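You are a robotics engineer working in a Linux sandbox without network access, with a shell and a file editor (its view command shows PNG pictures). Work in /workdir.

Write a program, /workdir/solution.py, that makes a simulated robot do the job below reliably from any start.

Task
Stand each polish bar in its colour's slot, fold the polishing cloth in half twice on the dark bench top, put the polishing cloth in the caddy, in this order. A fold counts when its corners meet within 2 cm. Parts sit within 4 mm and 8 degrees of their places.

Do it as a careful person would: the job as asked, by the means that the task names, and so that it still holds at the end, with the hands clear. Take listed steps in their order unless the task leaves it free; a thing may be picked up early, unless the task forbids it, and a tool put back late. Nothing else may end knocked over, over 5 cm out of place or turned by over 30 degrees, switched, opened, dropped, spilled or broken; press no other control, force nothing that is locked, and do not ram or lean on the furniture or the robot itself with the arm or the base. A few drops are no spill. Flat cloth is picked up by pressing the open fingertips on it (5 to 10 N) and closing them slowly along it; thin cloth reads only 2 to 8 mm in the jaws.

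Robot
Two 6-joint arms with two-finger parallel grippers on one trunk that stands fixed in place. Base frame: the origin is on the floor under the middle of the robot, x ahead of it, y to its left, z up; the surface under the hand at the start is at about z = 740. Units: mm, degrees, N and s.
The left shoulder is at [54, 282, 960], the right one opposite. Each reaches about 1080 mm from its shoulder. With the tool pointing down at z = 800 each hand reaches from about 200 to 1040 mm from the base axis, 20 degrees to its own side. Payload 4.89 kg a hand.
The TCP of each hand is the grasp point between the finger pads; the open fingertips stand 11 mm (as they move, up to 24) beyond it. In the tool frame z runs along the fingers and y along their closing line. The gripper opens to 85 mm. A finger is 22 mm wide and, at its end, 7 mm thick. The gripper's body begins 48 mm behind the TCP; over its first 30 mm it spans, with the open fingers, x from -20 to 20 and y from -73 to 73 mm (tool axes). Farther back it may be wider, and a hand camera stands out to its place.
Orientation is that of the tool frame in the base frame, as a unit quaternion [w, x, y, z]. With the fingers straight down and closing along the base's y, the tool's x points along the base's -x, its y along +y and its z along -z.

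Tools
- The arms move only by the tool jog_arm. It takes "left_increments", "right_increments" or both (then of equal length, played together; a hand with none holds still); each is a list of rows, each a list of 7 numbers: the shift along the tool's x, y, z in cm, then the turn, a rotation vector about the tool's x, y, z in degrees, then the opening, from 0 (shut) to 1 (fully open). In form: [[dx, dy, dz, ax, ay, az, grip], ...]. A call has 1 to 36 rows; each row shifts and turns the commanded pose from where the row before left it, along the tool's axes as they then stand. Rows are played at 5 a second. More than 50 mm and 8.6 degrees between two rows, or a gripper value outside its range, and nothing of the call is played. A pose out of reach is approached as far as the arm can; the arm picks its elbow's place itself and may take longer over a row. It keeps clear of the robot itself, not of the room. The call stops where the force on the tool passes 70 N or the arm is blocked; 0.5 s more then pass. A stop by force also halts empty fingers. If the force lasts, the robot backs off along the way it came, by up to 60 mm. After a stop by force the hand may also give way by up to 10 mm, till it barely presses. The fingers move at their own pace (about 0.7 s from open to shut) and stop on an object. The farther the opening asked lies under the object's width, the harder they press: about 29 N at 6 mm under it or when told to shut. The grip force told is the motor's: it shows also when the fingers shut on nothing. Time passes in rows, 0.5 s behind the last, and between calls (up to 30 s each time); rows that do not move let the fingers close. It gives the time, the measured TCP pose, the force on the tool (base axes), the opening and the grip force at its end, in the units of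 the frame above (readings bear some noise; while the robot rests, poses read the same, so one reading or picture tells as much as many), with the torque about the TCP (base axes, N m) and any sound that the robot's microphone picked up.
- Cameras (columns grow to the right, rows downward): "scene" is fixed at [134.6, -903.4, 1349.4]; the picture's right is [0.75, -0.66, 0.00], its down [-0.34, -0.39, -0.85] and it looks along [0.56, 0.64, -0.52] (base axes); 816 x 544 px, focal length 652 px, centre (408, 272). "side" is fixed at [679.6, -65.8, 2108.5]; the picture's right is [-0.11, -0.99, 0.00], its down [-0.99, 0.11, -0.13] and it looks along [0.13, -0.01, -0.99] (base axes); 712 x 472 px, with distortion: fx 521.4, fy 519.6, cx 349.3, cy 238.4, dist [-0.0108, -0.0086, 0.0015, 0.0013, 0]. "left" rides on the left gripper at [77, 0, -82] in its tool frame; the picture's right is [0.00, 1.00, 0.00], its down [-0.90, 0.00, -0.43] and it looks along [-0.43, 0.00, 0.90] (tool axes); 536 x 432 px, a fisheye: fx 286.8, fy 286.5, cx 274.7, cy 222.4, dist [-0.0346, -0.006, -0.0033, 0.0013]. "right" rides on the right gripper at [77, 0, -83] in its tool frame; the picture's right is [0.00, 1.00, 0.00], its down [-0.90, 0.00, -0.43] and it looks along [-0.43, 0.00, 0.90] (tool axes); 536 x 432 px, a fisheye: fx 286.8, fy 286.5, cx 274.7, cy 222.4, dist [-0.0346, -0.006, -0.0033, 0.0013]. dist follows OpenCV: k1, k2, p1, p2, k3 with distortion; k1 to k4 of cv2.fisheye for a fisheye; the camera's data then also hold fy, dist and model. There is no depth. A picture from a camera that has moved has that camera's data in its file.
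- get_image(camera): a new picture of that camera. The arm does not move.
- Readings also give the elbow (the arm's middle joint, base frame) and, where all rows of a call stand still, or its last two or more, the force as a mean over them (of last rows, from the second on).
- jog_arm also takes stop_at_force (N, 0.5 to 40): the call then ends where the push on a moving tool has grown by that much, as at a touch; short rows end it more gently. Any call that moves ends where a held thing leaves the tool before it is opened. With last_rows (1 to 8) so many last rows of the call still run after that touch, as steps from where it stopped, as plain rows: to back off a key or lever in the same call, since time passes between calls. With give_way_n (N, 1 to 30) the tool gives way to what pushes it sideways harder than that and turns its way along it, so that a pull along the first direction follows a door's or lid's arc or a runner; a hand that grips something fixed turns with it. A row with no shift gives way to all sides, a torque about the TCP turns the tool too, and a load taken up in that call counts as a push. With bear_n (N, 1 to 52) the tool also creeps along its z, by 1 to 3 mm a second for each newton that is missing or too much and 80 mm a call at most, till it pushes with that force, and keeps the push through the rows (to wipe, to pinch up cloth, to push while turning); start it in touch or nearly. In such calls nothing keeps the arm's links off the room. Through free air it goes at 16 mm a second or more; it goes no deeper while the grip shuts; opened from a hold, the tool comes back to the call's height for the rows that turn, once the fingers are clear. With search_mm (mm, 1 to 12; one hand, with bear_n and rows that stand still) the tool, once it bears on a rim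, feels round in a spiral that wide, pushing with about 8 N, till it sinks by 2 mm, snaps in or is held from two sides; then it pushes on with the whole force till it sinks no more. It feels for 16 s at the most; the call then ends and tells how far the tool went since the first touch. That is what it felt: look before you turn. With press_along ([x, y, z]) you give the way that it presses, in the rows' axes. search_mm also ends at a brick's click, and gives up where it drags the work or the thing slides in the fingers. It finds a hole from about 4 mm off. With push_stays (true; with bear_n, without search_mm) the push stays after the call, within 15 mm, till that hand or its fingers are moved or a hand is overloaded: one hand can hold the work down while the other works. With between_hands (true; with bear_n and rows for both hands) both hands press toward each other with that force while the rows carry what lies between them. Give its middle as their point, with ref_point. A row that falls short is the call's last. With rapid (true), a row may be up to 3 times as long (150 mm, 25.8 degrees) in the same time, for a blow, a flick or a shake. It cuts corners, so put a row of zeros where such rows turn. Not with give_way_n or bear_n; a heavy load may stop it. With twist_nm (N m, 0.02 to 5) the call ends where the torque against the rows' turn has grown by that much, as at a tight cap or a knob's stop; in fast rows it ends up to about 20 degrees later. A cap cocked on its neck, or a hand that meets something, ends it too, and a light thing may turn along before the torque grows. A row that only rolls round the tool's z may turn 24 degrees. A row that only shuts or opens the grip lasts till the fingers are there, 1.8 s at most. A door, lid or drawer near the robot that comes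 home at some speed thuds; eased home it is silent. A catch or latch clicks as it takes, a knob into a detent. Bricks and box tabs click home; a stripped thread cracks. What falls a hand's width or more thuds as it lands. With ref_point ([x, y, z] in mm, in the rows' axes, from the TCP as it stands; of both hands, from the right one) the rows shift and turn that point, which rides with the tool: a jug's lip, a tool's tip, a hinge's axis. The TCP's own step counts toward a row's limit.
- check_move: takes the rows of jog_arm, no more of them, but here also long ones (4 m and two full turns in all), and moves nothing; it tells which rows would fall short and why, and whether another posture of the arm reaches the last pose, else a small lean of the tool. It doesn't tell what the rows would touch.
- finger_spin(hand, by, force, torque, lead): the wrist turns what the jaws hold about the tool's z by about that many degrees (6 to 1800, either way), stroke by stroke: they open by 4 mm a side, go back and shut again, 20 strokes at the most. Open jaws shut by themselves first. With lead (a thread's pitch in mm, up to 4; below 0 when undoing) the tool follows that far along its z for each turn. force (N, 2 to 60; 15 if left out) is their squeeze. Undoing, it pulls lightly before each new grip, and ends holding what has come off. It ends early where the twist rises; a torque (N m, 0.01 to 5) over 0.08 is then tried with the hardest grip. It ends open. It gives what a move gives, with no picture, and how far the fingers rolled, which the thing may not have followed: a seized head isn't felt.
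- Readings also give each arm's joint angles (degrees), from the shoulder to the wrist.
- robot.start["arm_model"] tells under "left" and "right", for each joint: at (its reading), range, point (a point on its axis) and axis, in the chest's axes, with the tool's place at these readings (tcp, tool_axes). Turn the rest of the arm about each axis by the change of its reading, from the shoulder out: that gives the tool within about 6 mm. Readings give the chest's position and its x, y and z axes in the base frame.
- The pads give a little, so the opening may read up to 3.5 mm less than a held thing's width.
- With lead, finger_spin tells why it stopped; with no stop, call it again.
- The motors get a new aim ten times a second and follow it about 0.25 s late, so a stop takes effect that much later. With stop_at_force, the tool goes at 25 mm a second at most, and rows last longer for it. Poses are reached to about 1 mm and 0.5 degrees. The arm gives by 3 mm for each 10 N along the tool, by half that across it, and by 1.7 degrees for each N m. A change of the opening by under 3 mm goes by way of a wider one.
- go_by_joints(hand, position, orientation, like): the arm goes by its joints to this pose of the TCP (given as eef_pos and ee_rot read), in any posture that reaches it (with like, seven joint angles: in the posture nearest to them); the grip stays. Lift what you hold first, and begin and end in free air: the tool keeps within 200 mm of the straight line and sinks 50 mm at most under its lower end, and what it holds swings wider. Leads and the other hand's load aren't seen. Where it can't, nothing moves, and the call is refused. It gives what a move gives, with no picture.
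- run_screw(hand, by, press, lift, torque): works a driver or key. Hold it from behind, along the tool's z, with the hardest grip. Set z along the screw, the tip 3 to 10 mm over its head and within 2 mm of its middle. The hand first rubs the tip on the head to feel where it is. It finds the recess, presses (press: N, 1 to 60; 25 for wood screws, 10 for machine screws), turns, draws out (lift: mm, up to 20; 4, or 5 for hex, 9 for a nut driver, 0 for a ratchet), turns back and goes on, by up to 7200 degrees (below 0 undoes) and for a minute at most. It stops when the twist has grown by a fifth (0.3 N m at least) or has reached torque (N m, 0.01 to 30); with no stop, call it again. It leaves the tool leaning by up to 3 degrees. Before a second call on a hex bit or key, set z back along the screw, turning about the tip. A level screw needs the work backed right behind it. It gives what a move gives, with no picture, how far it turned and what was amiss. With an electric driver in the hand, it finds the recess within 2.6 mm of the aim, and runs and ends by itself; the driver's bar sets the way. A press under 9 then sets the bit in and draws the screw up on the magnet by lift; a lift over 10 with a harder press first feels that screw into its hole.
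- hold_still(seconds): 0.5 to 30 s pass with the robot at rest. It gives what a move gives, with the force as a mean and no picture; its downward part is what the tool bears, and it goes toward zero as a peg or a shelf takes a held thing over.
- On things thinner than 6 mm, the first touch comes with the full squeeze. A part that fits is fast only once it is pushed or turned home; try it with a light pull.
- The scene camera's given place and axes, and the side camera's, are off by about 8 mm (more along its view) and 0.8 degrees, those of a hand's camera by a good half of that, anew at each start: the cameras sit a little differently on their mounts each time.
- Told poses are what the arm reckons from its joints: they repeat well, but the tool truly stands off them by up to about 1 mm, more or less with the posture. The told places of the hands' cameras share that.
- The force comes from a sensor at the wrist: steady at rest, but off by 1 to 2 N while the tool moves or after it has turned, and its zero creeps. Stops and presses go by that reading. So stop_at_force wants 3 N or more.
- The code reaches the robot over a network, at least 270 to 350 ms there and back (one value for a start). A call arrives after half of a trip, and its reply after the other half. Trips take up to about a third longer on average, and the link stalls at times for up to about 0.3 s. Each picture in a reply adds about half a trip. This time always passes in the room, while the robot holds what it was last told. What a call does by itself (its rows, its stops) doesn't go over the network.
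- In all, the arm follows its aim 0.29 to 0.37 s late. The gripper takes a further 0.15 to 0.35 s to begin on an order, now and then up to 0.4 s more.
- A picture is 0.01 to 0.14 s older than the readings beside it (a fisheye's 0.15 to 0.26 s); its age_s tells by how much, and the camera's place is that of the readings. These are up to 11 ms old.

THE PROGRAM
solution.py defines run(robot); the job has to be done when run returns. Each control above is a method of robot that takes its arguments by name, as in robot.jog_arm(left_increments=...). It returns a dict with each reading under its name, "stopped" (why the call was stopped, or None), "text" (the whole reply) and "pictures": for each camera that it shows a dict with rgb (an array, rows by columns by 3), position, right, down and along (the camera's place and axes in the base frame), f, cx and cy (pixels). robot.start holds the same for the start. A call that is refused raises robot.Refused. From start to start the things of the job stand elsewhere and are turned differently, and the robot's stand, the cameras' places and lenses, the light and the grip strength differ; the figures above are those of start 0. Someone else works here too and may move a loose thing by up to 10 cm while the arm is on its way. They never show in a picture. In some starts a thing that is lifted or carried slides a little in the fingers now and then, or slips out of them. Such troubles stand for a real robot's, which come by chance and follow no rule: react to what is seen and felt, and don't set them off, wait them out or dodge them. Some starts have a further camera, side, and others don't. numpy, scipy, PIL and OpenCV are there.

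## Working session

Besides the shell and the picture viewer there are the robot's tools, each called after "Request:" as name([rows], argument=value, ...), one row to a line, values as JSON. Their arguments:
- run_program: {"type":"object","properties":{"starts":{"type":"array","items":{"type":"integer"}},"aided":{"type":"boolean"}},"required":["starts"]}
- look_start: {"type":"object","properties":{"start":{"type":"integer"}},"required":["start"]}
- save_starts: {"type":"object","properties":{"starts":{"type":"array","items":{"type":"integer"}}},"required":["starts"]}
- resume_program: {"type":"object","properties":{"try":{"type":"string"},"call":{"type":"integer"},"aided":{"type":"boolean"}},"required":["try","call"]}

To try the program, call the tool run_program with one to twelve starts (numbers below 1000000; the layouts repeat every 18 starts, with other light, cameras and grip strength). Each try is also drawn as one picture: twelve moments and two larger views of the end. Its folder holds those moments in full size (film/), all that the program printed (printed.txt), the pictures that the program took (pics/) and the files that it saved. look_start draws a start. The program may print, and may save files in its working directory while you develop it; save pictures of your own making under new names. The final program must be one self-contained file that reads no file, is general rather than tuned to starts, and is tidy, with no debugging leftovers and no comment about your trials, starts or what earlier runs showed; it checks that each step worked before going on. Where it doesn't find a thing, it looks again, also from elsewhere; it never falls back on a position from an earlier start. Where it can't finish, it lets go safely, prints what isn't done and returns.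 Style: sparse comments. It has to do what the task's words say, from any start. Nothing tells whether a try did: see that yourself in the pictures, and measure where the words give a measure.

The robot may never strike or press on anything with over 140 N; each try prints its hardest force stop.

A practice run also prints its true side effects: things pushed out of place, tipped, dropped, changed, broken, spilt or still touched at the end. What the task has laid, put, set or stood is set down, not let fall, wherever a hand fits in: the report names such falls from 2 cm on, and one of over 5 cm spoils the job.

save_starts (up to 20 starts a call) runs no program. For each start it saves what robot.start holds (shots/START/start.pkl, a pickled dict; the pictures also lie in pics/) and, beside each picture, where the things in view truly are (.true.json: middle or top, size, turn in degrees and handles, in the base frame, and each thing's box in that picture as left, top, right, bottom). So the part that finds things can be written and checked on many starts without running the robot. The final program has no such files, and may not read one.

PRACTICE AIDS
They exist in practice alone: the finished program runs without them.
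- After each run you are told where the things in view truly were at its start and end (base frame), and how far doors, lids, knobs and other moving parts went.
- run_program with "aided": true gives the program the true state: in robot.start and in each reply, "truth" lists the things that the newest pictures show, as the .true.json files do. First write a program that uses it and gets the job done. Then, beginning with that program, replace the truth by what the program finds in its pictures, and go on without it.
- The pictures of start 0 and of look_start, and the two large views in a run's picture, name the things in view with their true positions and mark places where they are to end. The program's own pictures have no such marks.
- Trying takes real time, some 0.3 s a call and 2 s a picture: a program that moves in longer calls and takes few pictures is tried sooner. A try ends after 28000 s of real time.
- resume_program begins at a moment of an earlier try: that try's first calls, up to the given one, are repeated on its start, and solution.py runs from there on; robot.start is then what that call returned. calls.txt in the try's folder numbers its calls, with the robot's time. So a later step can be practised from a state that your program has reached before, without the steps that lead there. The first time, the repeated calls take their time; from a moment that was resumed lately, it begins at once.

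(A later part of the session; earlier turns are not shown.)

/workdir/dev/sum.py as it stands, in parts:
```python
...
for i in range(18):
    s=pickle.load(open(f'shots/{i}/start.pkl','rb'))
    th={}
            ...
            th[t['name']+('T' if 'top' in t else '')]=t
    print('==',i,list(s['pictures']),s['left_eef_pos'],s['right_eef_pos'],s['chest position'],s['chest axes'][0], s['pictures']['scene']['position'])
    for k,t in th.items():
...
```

View /workdir/dev/m0.png

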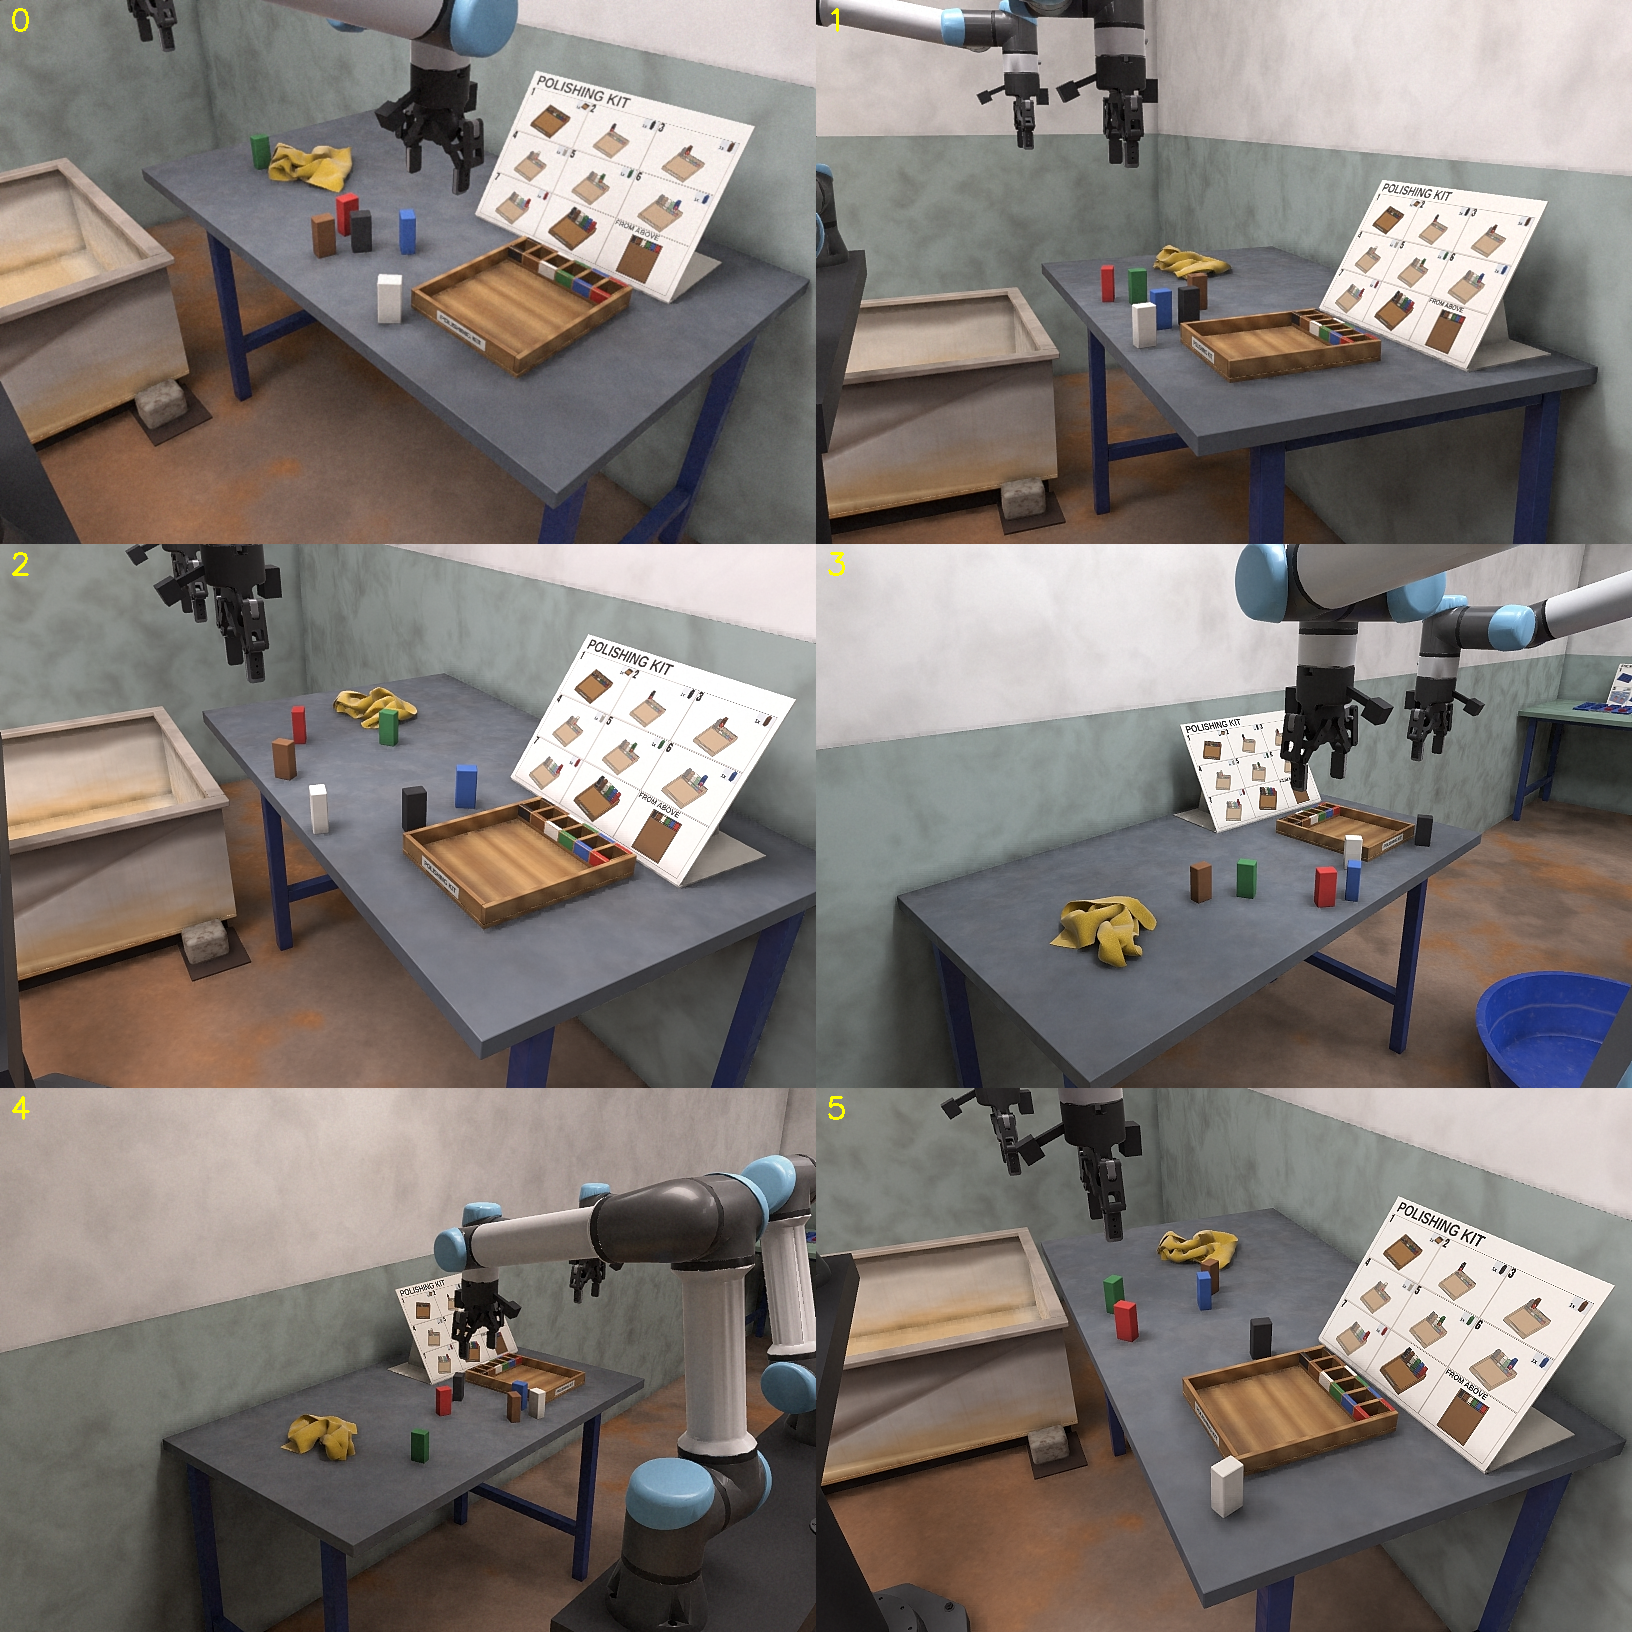

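View /workdir/dev/m1.png

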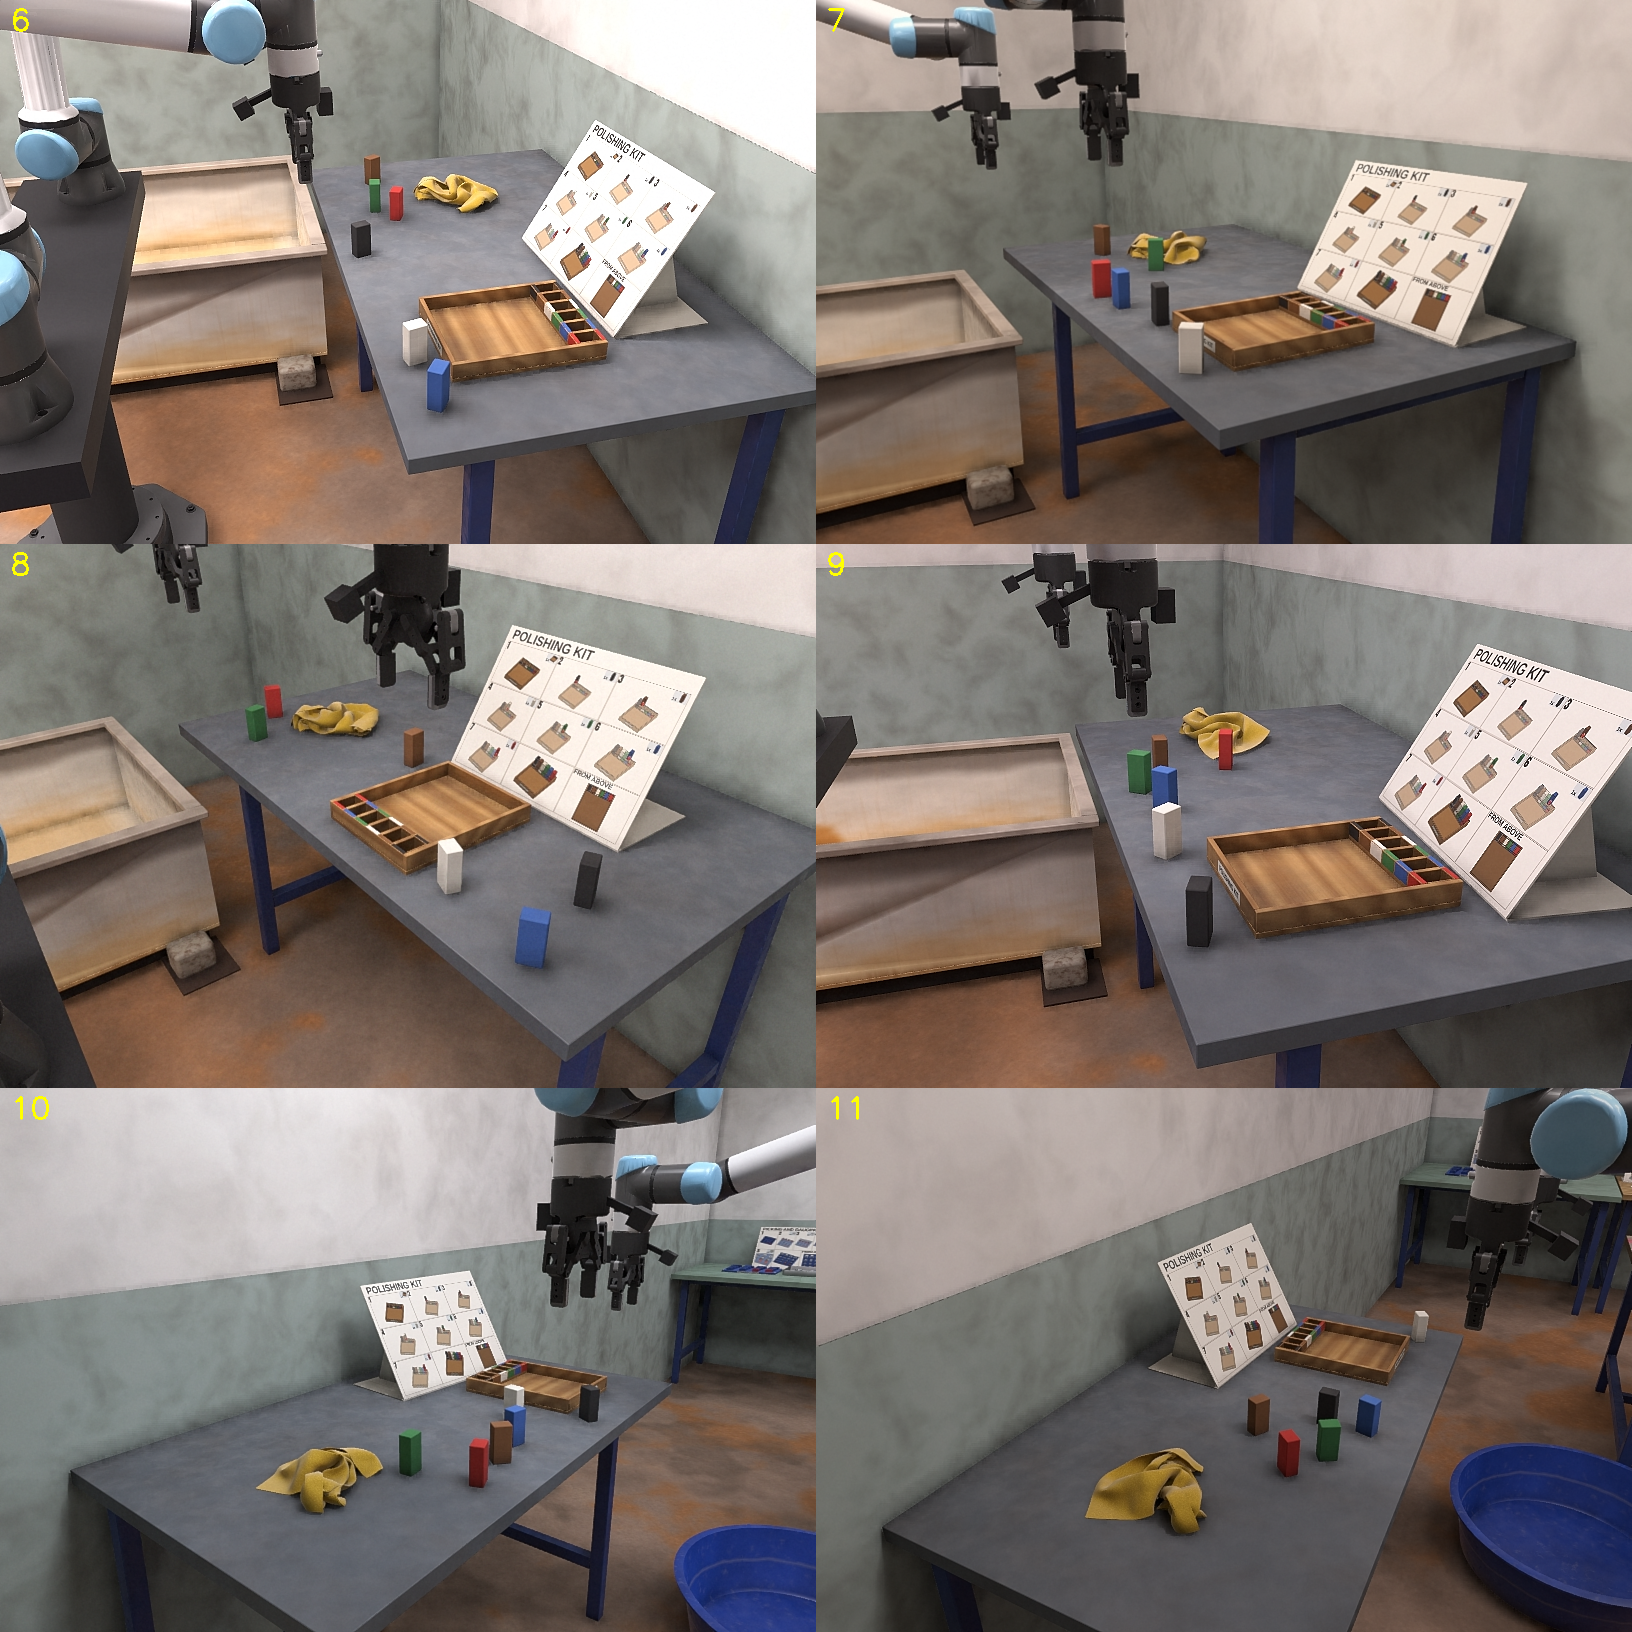

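View /workdir/dev/m2.png

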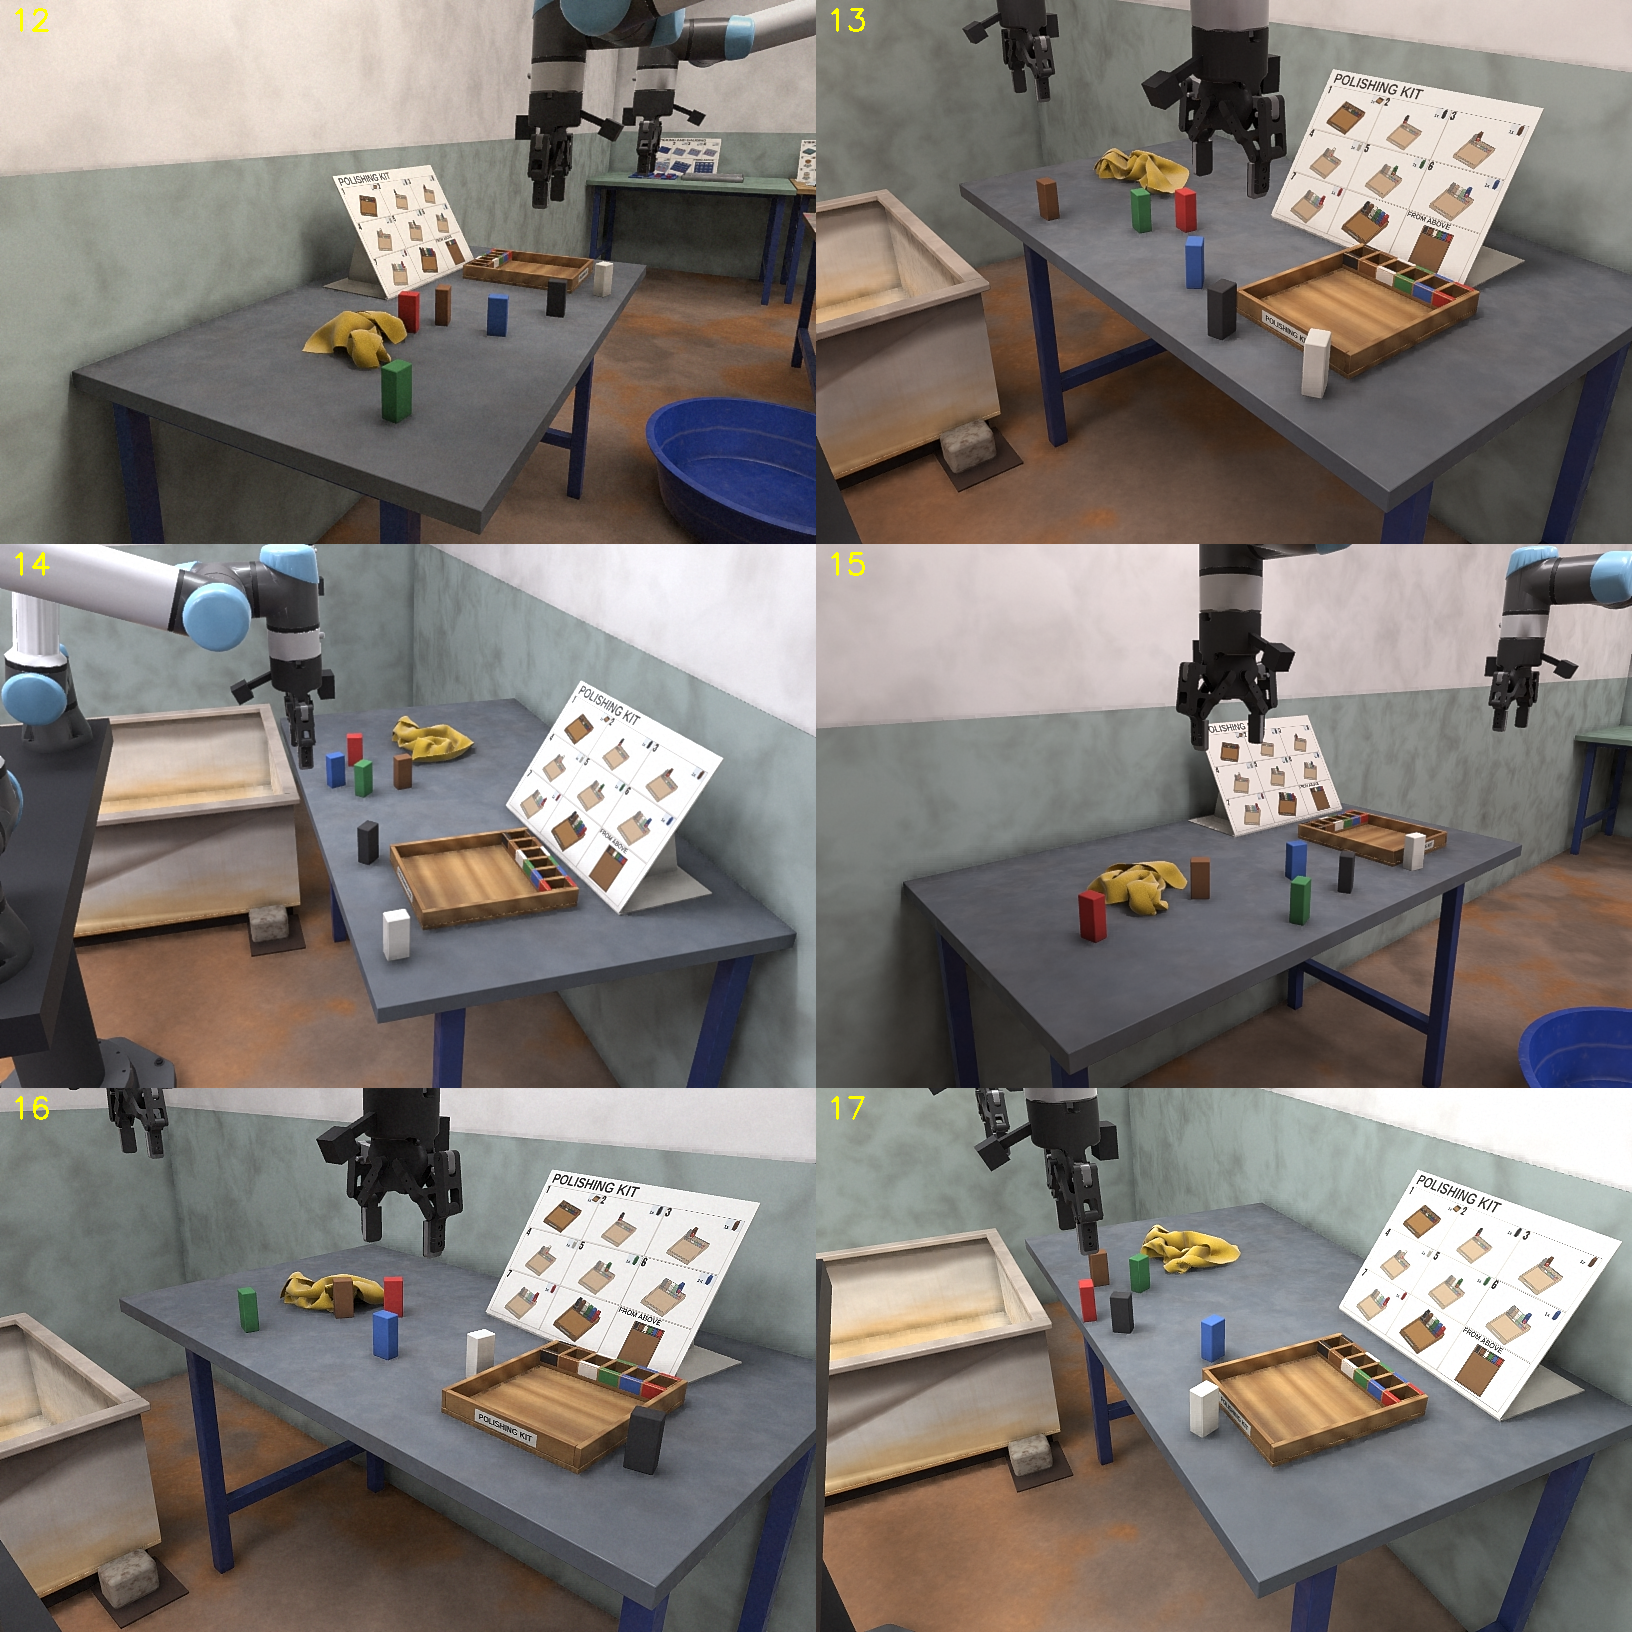

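```bash
cd /workdir; cat > dev/cam.py <<'E'
import numpy as np, cv2
def project(p,P):
    P=np.asarray(P,float); d=P-np.asarray(p['position'])
    x=d@np.asarray(p['right']); y=d@np.asarray(p['down']); z=d@np.asarray(p['along'])
    fy=p.get('fy',p['f']); k=p.get('dist')
    if p.get('model')=='fisheye':
        r=np.hypot(x,y); th=np.arctan2(r,z); t2=th*th
        s=th*(1+t2*(k[0]+t2*(k[1]+t2*(k[2]+t2*k[3]))))/np.maximum(r,1e-9)
        a,b=x*s,y*s
    else:
        a,b=x/z,y/z
        if k is not None:
            r2=a*a+b*b; rad=1+r2*(k[0]+r2*(k[1]+r2*k[4]))
            a,b=a*rad+2*k[2]*a*b+k[3]*(r2+2*a*a), b*rad+k[2]*(r2+2*b*b)+2*k[3]*a*b
    return np.stack([p['cx']+p['f']*a,p['cy']+fy*b],-1)
def ortho(p,x0,x1,y0,y1,z,res):
    xs=np.arange(x1,x0,-res); ys=np.arange(y1,y0,-res)
    X,Y=np.meshgrid(xs,ys,indexing='ij')
    uv=project(p,np.stack([X,Y,np.full_like(X,z)],-1)).astype(np.float32)
    return cv2.remap(p['rgb'],uv[...,0],uv[...,1],cv2.INTER_CUBIC)
E
cat > dev/m2.py <<'E'
import pickle,json,sys,numpy as np,cv2
sys.path.insert(0,'dev'); from cam import *
ims=[]
for i in range(18):
    s=pickle.load(open(f'shots/{i}/start.pkl','rb'))
    t=[t for t in json.load(open(f'shots/{i}/pics/000_scene.true.json'))['things'] if 'cloth' in t['name']][0]
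    c=t['centre']; p=s['pictures']['side']
    print(i,p['position'],p['f'],p['rgb'].shape,s['pictures']['left']['f'],s['pictures']['left']['rgb'].shape,s['pictures']['left'].get('model'))
    im=ortho(p,c[0]-160,c[0]+160,c[1]-160,c[1]+160,750,1)[:,:,::-1].copy()
    for k,q in enumerate(t['own_corners']):
        cv2.circle(im,(int(c[1]+160-q[1]),int(c[0]+160-q[0])),3,(0,0,255),-1)
        cv2.putText(im,str(k),(int(c[1]+160-q[1]),int(c[0]+160-q[0])),0,.5,(255,255,255),1)
    cv2.putText(im,str(i),(10,30),0,1,(0,255,255),2)
    ims.append(im)
cv2.imwrite('dev/m0.png',np.vstack([np.hstack(ims[k:k+6]) for k in (0,6,12)]))
s=pickle.load(open(f'shots/9/start.pkl','rb'))
cv2.imwrite('dev/m1.png',cv2.resize(s['pictures']['scene']['rgb'][90:400,380:816,::-1],None,fx=3,fy=3,interpolation=cv2.INTER_CUBIC))
E
python3 dev/m2.py
```

```text
0 [ 679.6  -65.8 2108.5] 521.4 (472, 712, 3) 286.8 (432, 536, 3) fisheye
1 [ 488.  -154.2 2072.1] 536.7 (472, 712, 3) 286.8 (432, 536, 3) fisheye
2 [ 413.2 -165.3 2056. ] 543.7 (472, 712, 3) 286.8 (432, 536, 3) fisheye
3 [ 530.3 -167.1 2071.3] 578.3 (472, 712, 3) 286.8 (432, 536, 3) fisheye
4 [ 386.3   -5.1 2018.6] 600.8 (472, 712, 3) 286.8 (432, 536, 3) fisheye
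5 [ 468.9 -188.8 2035.3] 631.9 (472, 712, 3) 286.8 (432, 536, 3) fisheye
6 [ 476.5 -174.3 2053.4] 489.6 (472, 712, 3) 286.8 (432, 536, 3) fisheye
7 [1038.9  -75.7 2115.3] 347.2 (472, 712, 3) 286.8 (432, 536, 3) fisheye
8 [ 945.7  120.8 2094.4] 354.5 (472, 712, 3) 286.8 (432, 536, 3) fisheye
9 [1005.1  201.2 2096. ] 350.4 (472, 712, 3) 286.8 (432, 536, 3) fisheye
10 [ 983.5  -90.9 2117.7] 412.4 (472, 712, 3) 286.8 (432, 536, 3) fisheye
11 [ 486.9   -3.  2047.9] 591.7 (472, 712, 3) 286.8 (432, 536, 3) fisheye
12 [ 906.3 -227.2 2100.8] 393.5 (472, 712, 3) 286.8 (432, 536, 3) fisheye
13 [ 951.5  349.3 2035.5] 365.3 (472, 712, 3) 286.8 (432, 536, 3) fisheye
14 [ 913.6  120.5 2117.1] 368.6 (472, 712, 3) 286.8 (432, 536, 3) fisheye
15 [ 457.4  -31.4 2028.7] 623.3 (472, 712, 3) 286.8 (432, 536, 3) fisheye
16 [ 547.9  299.1 2004. ] 549.7 (472, 712, 3) 286.8 (432, 536, 3) fisheye
17 [ 544.7 -128.6 2068.4] 510.1 (472, 712, 3) 286.8 (432, 536, 3) fisheye
```

View /workdir/dev/m0.png

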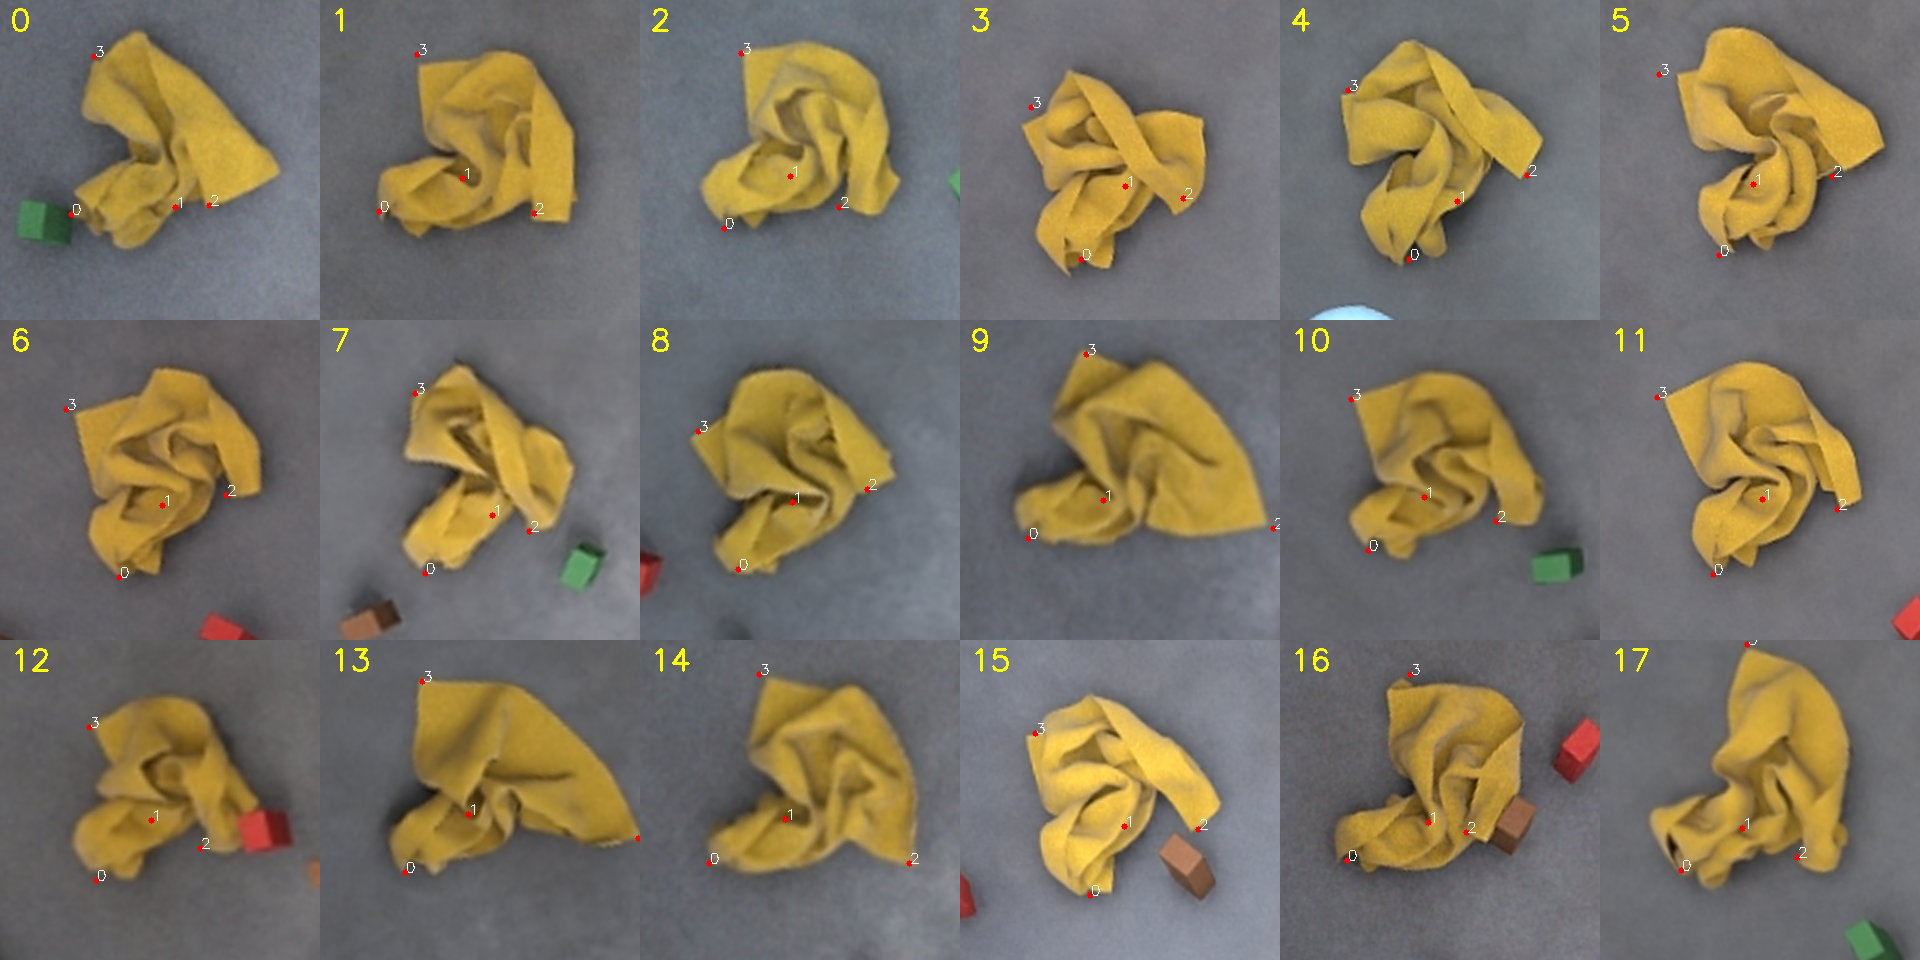

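View /workdir/dev/m1.png

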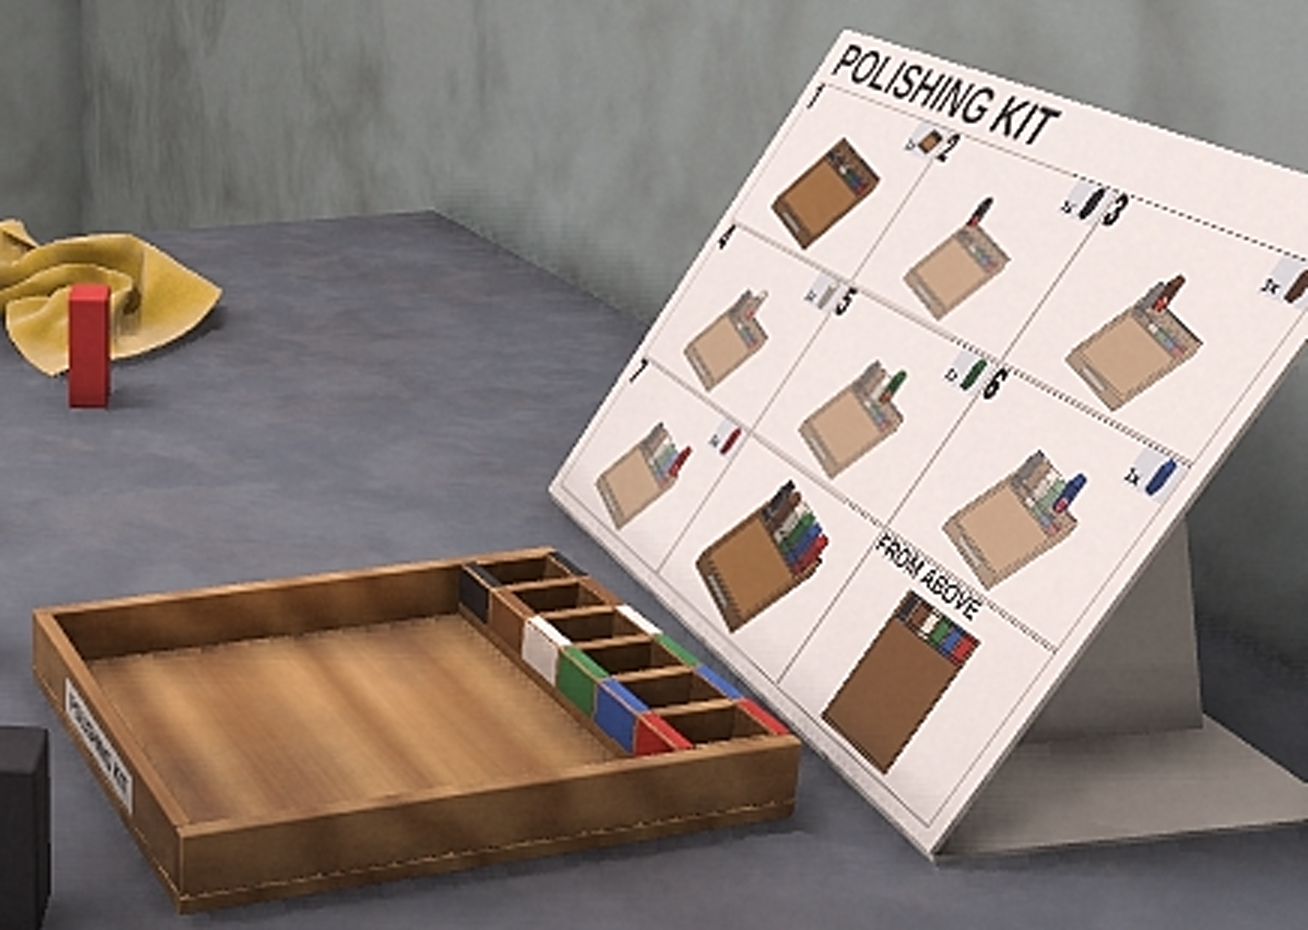

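Request:
save_starts(starts=[18,19,20,26,36,37,44,54,1001,1002,1003,5004,5005,5006,70007,70008,70009,900010,900011,900012])

```text
shots/18: start.pkl, pics/000_scene.true.json, pics/000_right.true.json, pics/000_left.true.json, pics/000_side.true.json
shots/19: start.pkl, pics/000_scene.true.json, pics/000_right.true.json, pics/000_left.true.json, pics/000_side.true.json
shots/20: start.pkl, pics/000_scene.true.json, pics/000_right.true.json, pics/000_left.true.json, pics/000_side.true.json
shots/26: start.pkl, pics/000_scene.true.json, pics/000_right.true.json, pics/000_left.true.json, pics/000_side.true.json
shots/36: start.pkl, pics/000_scene.true.json, pics/000_right.true.json, pics/000_left.true.json, pics/000_side.true.json
shots/37: start.pkl, pics/000_scene.true.json, pics/000_right.true.json, pics/000_left.true.json, pics/000_side.true.json
shots/44: start.pkl, pics/000_scene.true.json, pics/000_right.true.json, pics/000_left.true.json, pics/000_side.true.json
shots/54: start.pkl, pics/000_scene.true.json, pics/000_right.true.json, pics/000_left.true.json, pics/000_side.true.json
shots/1001: start.pkl, pics/000_scene.true.json, pics/000_right.true.json, pics/000_left.true.json, pics/000_side.true.json
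shots/1002: start.pkl, pics/000_scene.true.json, pics/000_right.true.json, pics/000_left.true.json, pics/000_side.true.json
shots/1003: start.pkl, pics/000_scene.true.json, pics/000_right.true.json, pics/000_left.true.json, pics/000_side.true.json
shots/5004: start.pkl, pics/000_scene.true.json, pics/000_right.true.json, pics/000_left.true.json, pics/000_side.true.json
shots/5005: start.pkl, pics/000_scene.true.json, pics/000_right.true.json, pics/000_left.true.json, pics/000_side.true.json
shots/5006: start.pkl, pics/000_scene.true.json, pics/000_right.true.json, pics/000_left.true.json, pics/000_side.true.json
shots/70007: start.pkl, pics/000_scene.true.json, pics/000_right.true.json, pics/000_left.true.json, pics/000_side.true.json
shots/70008: start.pkl, pics/000_scene.true.json, pics/000_right.true.json, pics/000_left.true.json, pics/000_side.true.json
shots/70009: start.pkl, pics/000_scene.true.json, pics/000_right.true.json, pics/000_left.true.json, pics/000_side.true.json
shots/900010: start.pkl, pics/000_scene.true.json, pics/000_right.true.json, pics/000_left.true.json, pics/000_side.true.json
shots/900011: start.pkl, pics/000_scene.true.json, pics/000_right.true.json, pics/000_left.true.json, pics/000_side.true.json
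shots/900012: start.pkl, pics/000_scene.true.json, pics/000_right.true.json, pics/000_left.true.json, pics/000_side.true.json
```

```bash
cd /workdir; cat > dev/sum2.py <<'E'
import pickle,json,glob,numpy as np,cv2,os
for i in sorted(int(d) for d in os.listdir('shots')):
    s=pickle.load(open(f'shots/{i}/start.pkl','rb'))
    th={}
    for f in glob.glob(f'shots/{i}/pics/*.true.json'):
        for t in json.load(open(f))['things']:
            th[t['name']+('T' if 'top' in t else '')]=t
    if i<18 and i not in (0,1,2,8): continue
    print('==',i,i%18,list(s['pictures']),s['left_eef_pos'],s['pictures']['scene']['position'],th['dark bench topT']['top'],th['caddyT']['top'],th['caddyT']['yaw'],th['polishing cloth']['own_corners'],th['red polish bar']['centre'], th.get('leaflet',{}).get('centre'))
E
python3 dev/sum2.py
```

```text
== 0 0 ['scene', 'right', 'left', 'side'] [574.2, 261.1, 1081.6] [ 134.6 -903.4 1349.4] [945.0, -40.0, 740.0] [821.0, -370.0, 748.0] -90.0 [[825.0, 374.0, 741.0], [832.0, 270.0, 743.0], [834.0, 236.0, 750.0], [983.0, 351.0, 741.0]] [780.0, 7.0, 777.0] [1120.0, -308.0, 873.0]
== 1 1 ['scene', 'right', 'left', 'side'] [524.7, 196.6, 1073.9] [  282.5 -1525.   1145.7] [945.0, -90.0, 740.0] [821.0, -420.0, 748.0] -90.0 [[871.0, 360.0, 741.0], [904.0, 277.0, 741.0], [869.0, 205.0, 751.0], [1028.0, 322.0, 741.0]] [662.0, 36.0, 777.0] None
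== 2 2 ['scene', 'right', 'left', 'side'] [536.5, 163.0, 1045.3] [  268.5 -1098.5  1290.8] [945.0, -90.0, 740.0] [821.0, -420.0, 748.0] -90.0 [[882.0, 363.0, 741.0], [934.0, 297.0, 741.0], [903.0, 248.0, 741.0], [1057.0, 346.0, 741.0]] [735.0, 208.0, 777.0] None
== 8 8 ['scene', 'right', 'left', 'side'] [537.6, 159.8, 1087.1] [ 151.1 -969.3 1311.4] [945.0, -90.0, 740.0] [808.0, -212.0, 748.0] 90.0 [[797.0, 323.0, 741.0], [864.0, 269.0, 746.0], [877.0, 194.0, 765.0], [935.0, 363.0, 741.0]] [801.0, 410.0, 777.0] None
== 18 0 ['scene', 'right', 'left', 'side'] [660.9, 276.8, 1012.1] [  88.4 -947.5 1112.3] [945.0, -40.0, 740.0] [821.0, -370.0, 748.0] -90.0 [[824.0, 374.0, 741.0], [832.0, 271.0, 743.0], [834.0, 236.0, 750.0], [983.0, 352.0, 741.0]] [780.0, 7.0, 777.0] None
== 19 1 ['scene', 'right', 'left', 'side'] [542.4, 141.0, 1037.4] [  509.6 -1182.3  1310.9] [945.0, -90.0, 740.0] [821.0, -420.0, 748.0] -90.0 [[871.0, 360.0, 741.0], [904.0, 277.0, 741.0], [869.0, 205.0, 751.0], [1028.0, 322.0, 741.0]] [662.0, 36.0, 777.0] None
== 20 2 ['scene', 'right', 'left', 'side'] [548.5, 116.3, 1070.2] [  30.3 -914.7 1306.6] [945.0, -90.0, 740.0] [821.0, -420.0, 748.0] -90.0 [[882.0, 363.0, 741.0], [934.0, 297.0, 741.0], [903.0, 248.0, 741.0], [1057.0, 346.0, 741.0]] [735.0, 208.0, 777.0] None
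== 26 8 ['scene', 'right', 'left', 'side'] [541.2, 145.6, 1029.6] [ 113.1  823.9 1105.6] [945.0, -90.0, 740.0] [808.0, -212.0, 748.0] 90.0 [[797.0, 322.0, 741.0], [864.0, 268.0, 746.0], [877.0, 194.0, 765.0], [935.0, 363.0, 741.0]] [801.0, 409.0, 777.0] None
== 36 0 ['scene', 'right', 'left', 'side'] [606.2, 226.3, 1062.0] [   73.7 -1343.5  1240.2] [945.0, -40.0, 740.0] [821.0, -370.0, 748.0] -90.0 [[825.0, 374.0, 741.0], [832.0, 270.0, 743.0], [834.0, 236.0, 750.0], [983.0, 351.0, 741.0]] [780.0, 7.0, 777.0] None
== 37 1 ['scene', 'right', 'left', 'side'] [627.4, 110.3, 1031.1] [  11.   755.8 1145. ] [945.0, -90.0, 740.0] [821.0, -420.0, 748.0] -90.0 [[871.0, 360.0, 741.0], [904.0, 277.0, 741.0], [869.0, 205.0, 751.0], [1028.0, 322.0, 741.0]] [662.0, 36.0, 777.0] None
== 44 8 ['scene', 'right', 'left', 'side'] [533.2, 173.3, 1049.5] [  -2.  -888.8 1136.8] [945.0, -90.0, 740.0] [808.0, -212.0, 748.0] 90.0 [[797.0, 323.0, 741.0], [864.0, 269.0, 746.0], [877.0, 194.0, 765.0], [935.0, 363.0, 741.0]] [801.0, 410.0, 777.0] None
== 54 0 ['scene', 'right', 'left', 'side'] [513.7, 224.0, 1013.2] [  492.7 -1085.6  1390.7] [945.0, -40.0, 740.0] [821.0, -370.0, 748.0] -90.0 [[825.0, 374.0, 741.0], [832.0, 270.0, 743.0], [834.0, 236.0, 750.0], [983.0, 351.0, 741.0]] [780.0, 7.0, 777.0] None
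== 1001 11 ['scene', 'right', 'left', 'side'] [645.6, 334.7, 1012.3] [   32.6 -1197.2  1381.1] [945.0, 10.0, 740.0] [821.0, -320.0, 748.0] -90.0 [[850.0, 393.0, 745.0], [925.0, 344.0, 741.0], [915.0, 269.0, 749.0], [1027.0, 449.0, 741.0]] [789.0, 185.0, 777.0] None
== 1002 12 ['scene', 'right', 'left', 'side'] [548.8, 228.6, 1005.7] [    2.7 -1238.2  1317.5] [945.0, 10.0, 740.0] [821.0, -320.0, 748.0] -90.0 [[869.0, 365.0, 748.0], [929.0, 310.0, 741.0], [901.0, 261.0, 741.0], [1022.0, 372.0, 744.0]] [915.0, 187.0, 777.0] None
== 1003 13 ['scene', 'right', 'left', 'side'] [553.5, 85.6, 998.7] [   30.1 -1387.1  1169.7] [945.0, -90.0, 740.0] [821.0, -420.0, 748.0] -90.0 [[859.0, 382.0, 751.0], [917.0, 319.0, 741.0], [893.0, 149.0, 757.0], [1050.0, 365.0, 741.0]] [836.0, -9.0, 777.0] None
== 5004 0 ['scene', 'right', 'left', 'side'] [612.6, 181.8, 1002.6] [ 273.7 -978.6 1398.5] [945.0, -40.0, 740.0] [821.0, -370.0, 748.0] -90.0 [[825.0, 374.0, 741.0], [832.0, 270.0, 743.0], [834.0, 236.0, 750.0], [983.0, 351.0, 741.0]] [780.0, 7.0, 777.0] None
== 5005 1 ['scene', 'right', 'left', 'side'] [533.6, 172.2, 1042.8] [  312.6 -1159.   1102.4] [945.0, -90.0, 740.0] [821.0, -420.0, 748.0] -90.0 [[871.0, 360.0, 741.0], [904.0, 277.0, 741.0], [869.0, 205.0, 751.0], [1028.0, 322.0, 741.0]] [662.0, 36.0, 777.0] None
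== 5006 2 ['scene', 'right', 'left', 'side'] [628.6, 163.0, 1067.0] [  448.1 -1191.   1254.8] [945.0, -90.0, 740.0] [821.0, -420.0, 748.0] -90.0 [[882.0, 363.0, 741.0], [934.0, 297.0, 741.0], [903.0, 248.0, 741.0], [1057.0, 346.0, 741.0]] [735.0, 208.0, 777.0] None
== 70007 5 ['scene', 'right', 'left', 'side'] [674.4, 318.6, 1081.0] [  389.7 -1061.3  1179.1] [945.0, 10.0, 740.0] [821.0, -320.0, 748.0] -90.0 [[850.0, 388.0, 745.0], [921.0, 354.0, 741.0], [929.0, 275.0, 755.0], [1031.0, 449.0, 741.0]] [673.0, 15.0, 777.0] None
== 70008 6 ['scene', 'right', 'left', 'side'] [533.9, 170.7, 1077.8] [  90.3  859.1 1324.7] [945.0, 10.0, 740.0] [821.0, -320.0, 748.0] -90.0 [[833.0, 346.0, 748.0], [905.0, 303.0, 741.0], [915.0, 239.0, 744.0], [1001.0, 399.0, 741.0]] [764.0, 228.0, 777.0] None
== 70009 7 ['scene', 'right', 'left', 'side'] [539.7, 151.1, 1087.5] [  417.  -1170.3  1147.9] [995.0, -90.0, 740.0] [871.0, -420.0, 748.0] -90.0 [[898.0, 263.0, 742.0], [956.0, 196.0, 741.0], [940.0, 159.0, 741.0], [1078.0, 273.0, 741.0]] [720.0, -48.0, 777.0] None
== 900010 10 ['scene', 'right', 'left', 'side'] [619.2, 198.4, 995.5] [ 447.6 1424.5 1156.8] [995.0, -40.0, 740.0] [871.0, -370.0, 748.0] -90.0 [[863.0, 377.0, 742.0], [916.0, 321.0, 742.0], [892.0, 249.0, 741.0], [1014.0, 394.0, 741.0]] [732.0, 143.0, 777.0] None
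== 900011 11 ['scene', 'right', 'left', 'side'] [651.7, 287.4, 988.4] [-122.6 -996.3 1535.7] [945.0, 10.0, 740.0] [821.0, -320.0, 748.0] -90.0 [[850.0, 393.0, 745.0], [925.0, 344.0, 741.0], [915.0, 269.0, 749.0], [1027.0, 449.0, 741.0]] [789.0, 185.0, 777.0] None
== 900012 12 ['scene', 'right', 'left', 'side'] [592.2, 260.1, 1068.5] [ 469.6 1120.9 1203.1] [945.0, 10.0, 740.0] [821.0, -320.0, 748.0] -90.0 [[869.0, 365.0, 748.0], [929.0, 310.0, 741.0], [901.0, 261.0, 741.0], [1022.0, 372.0, 744.0]] [915.0, 187.0, 777.0] None
```

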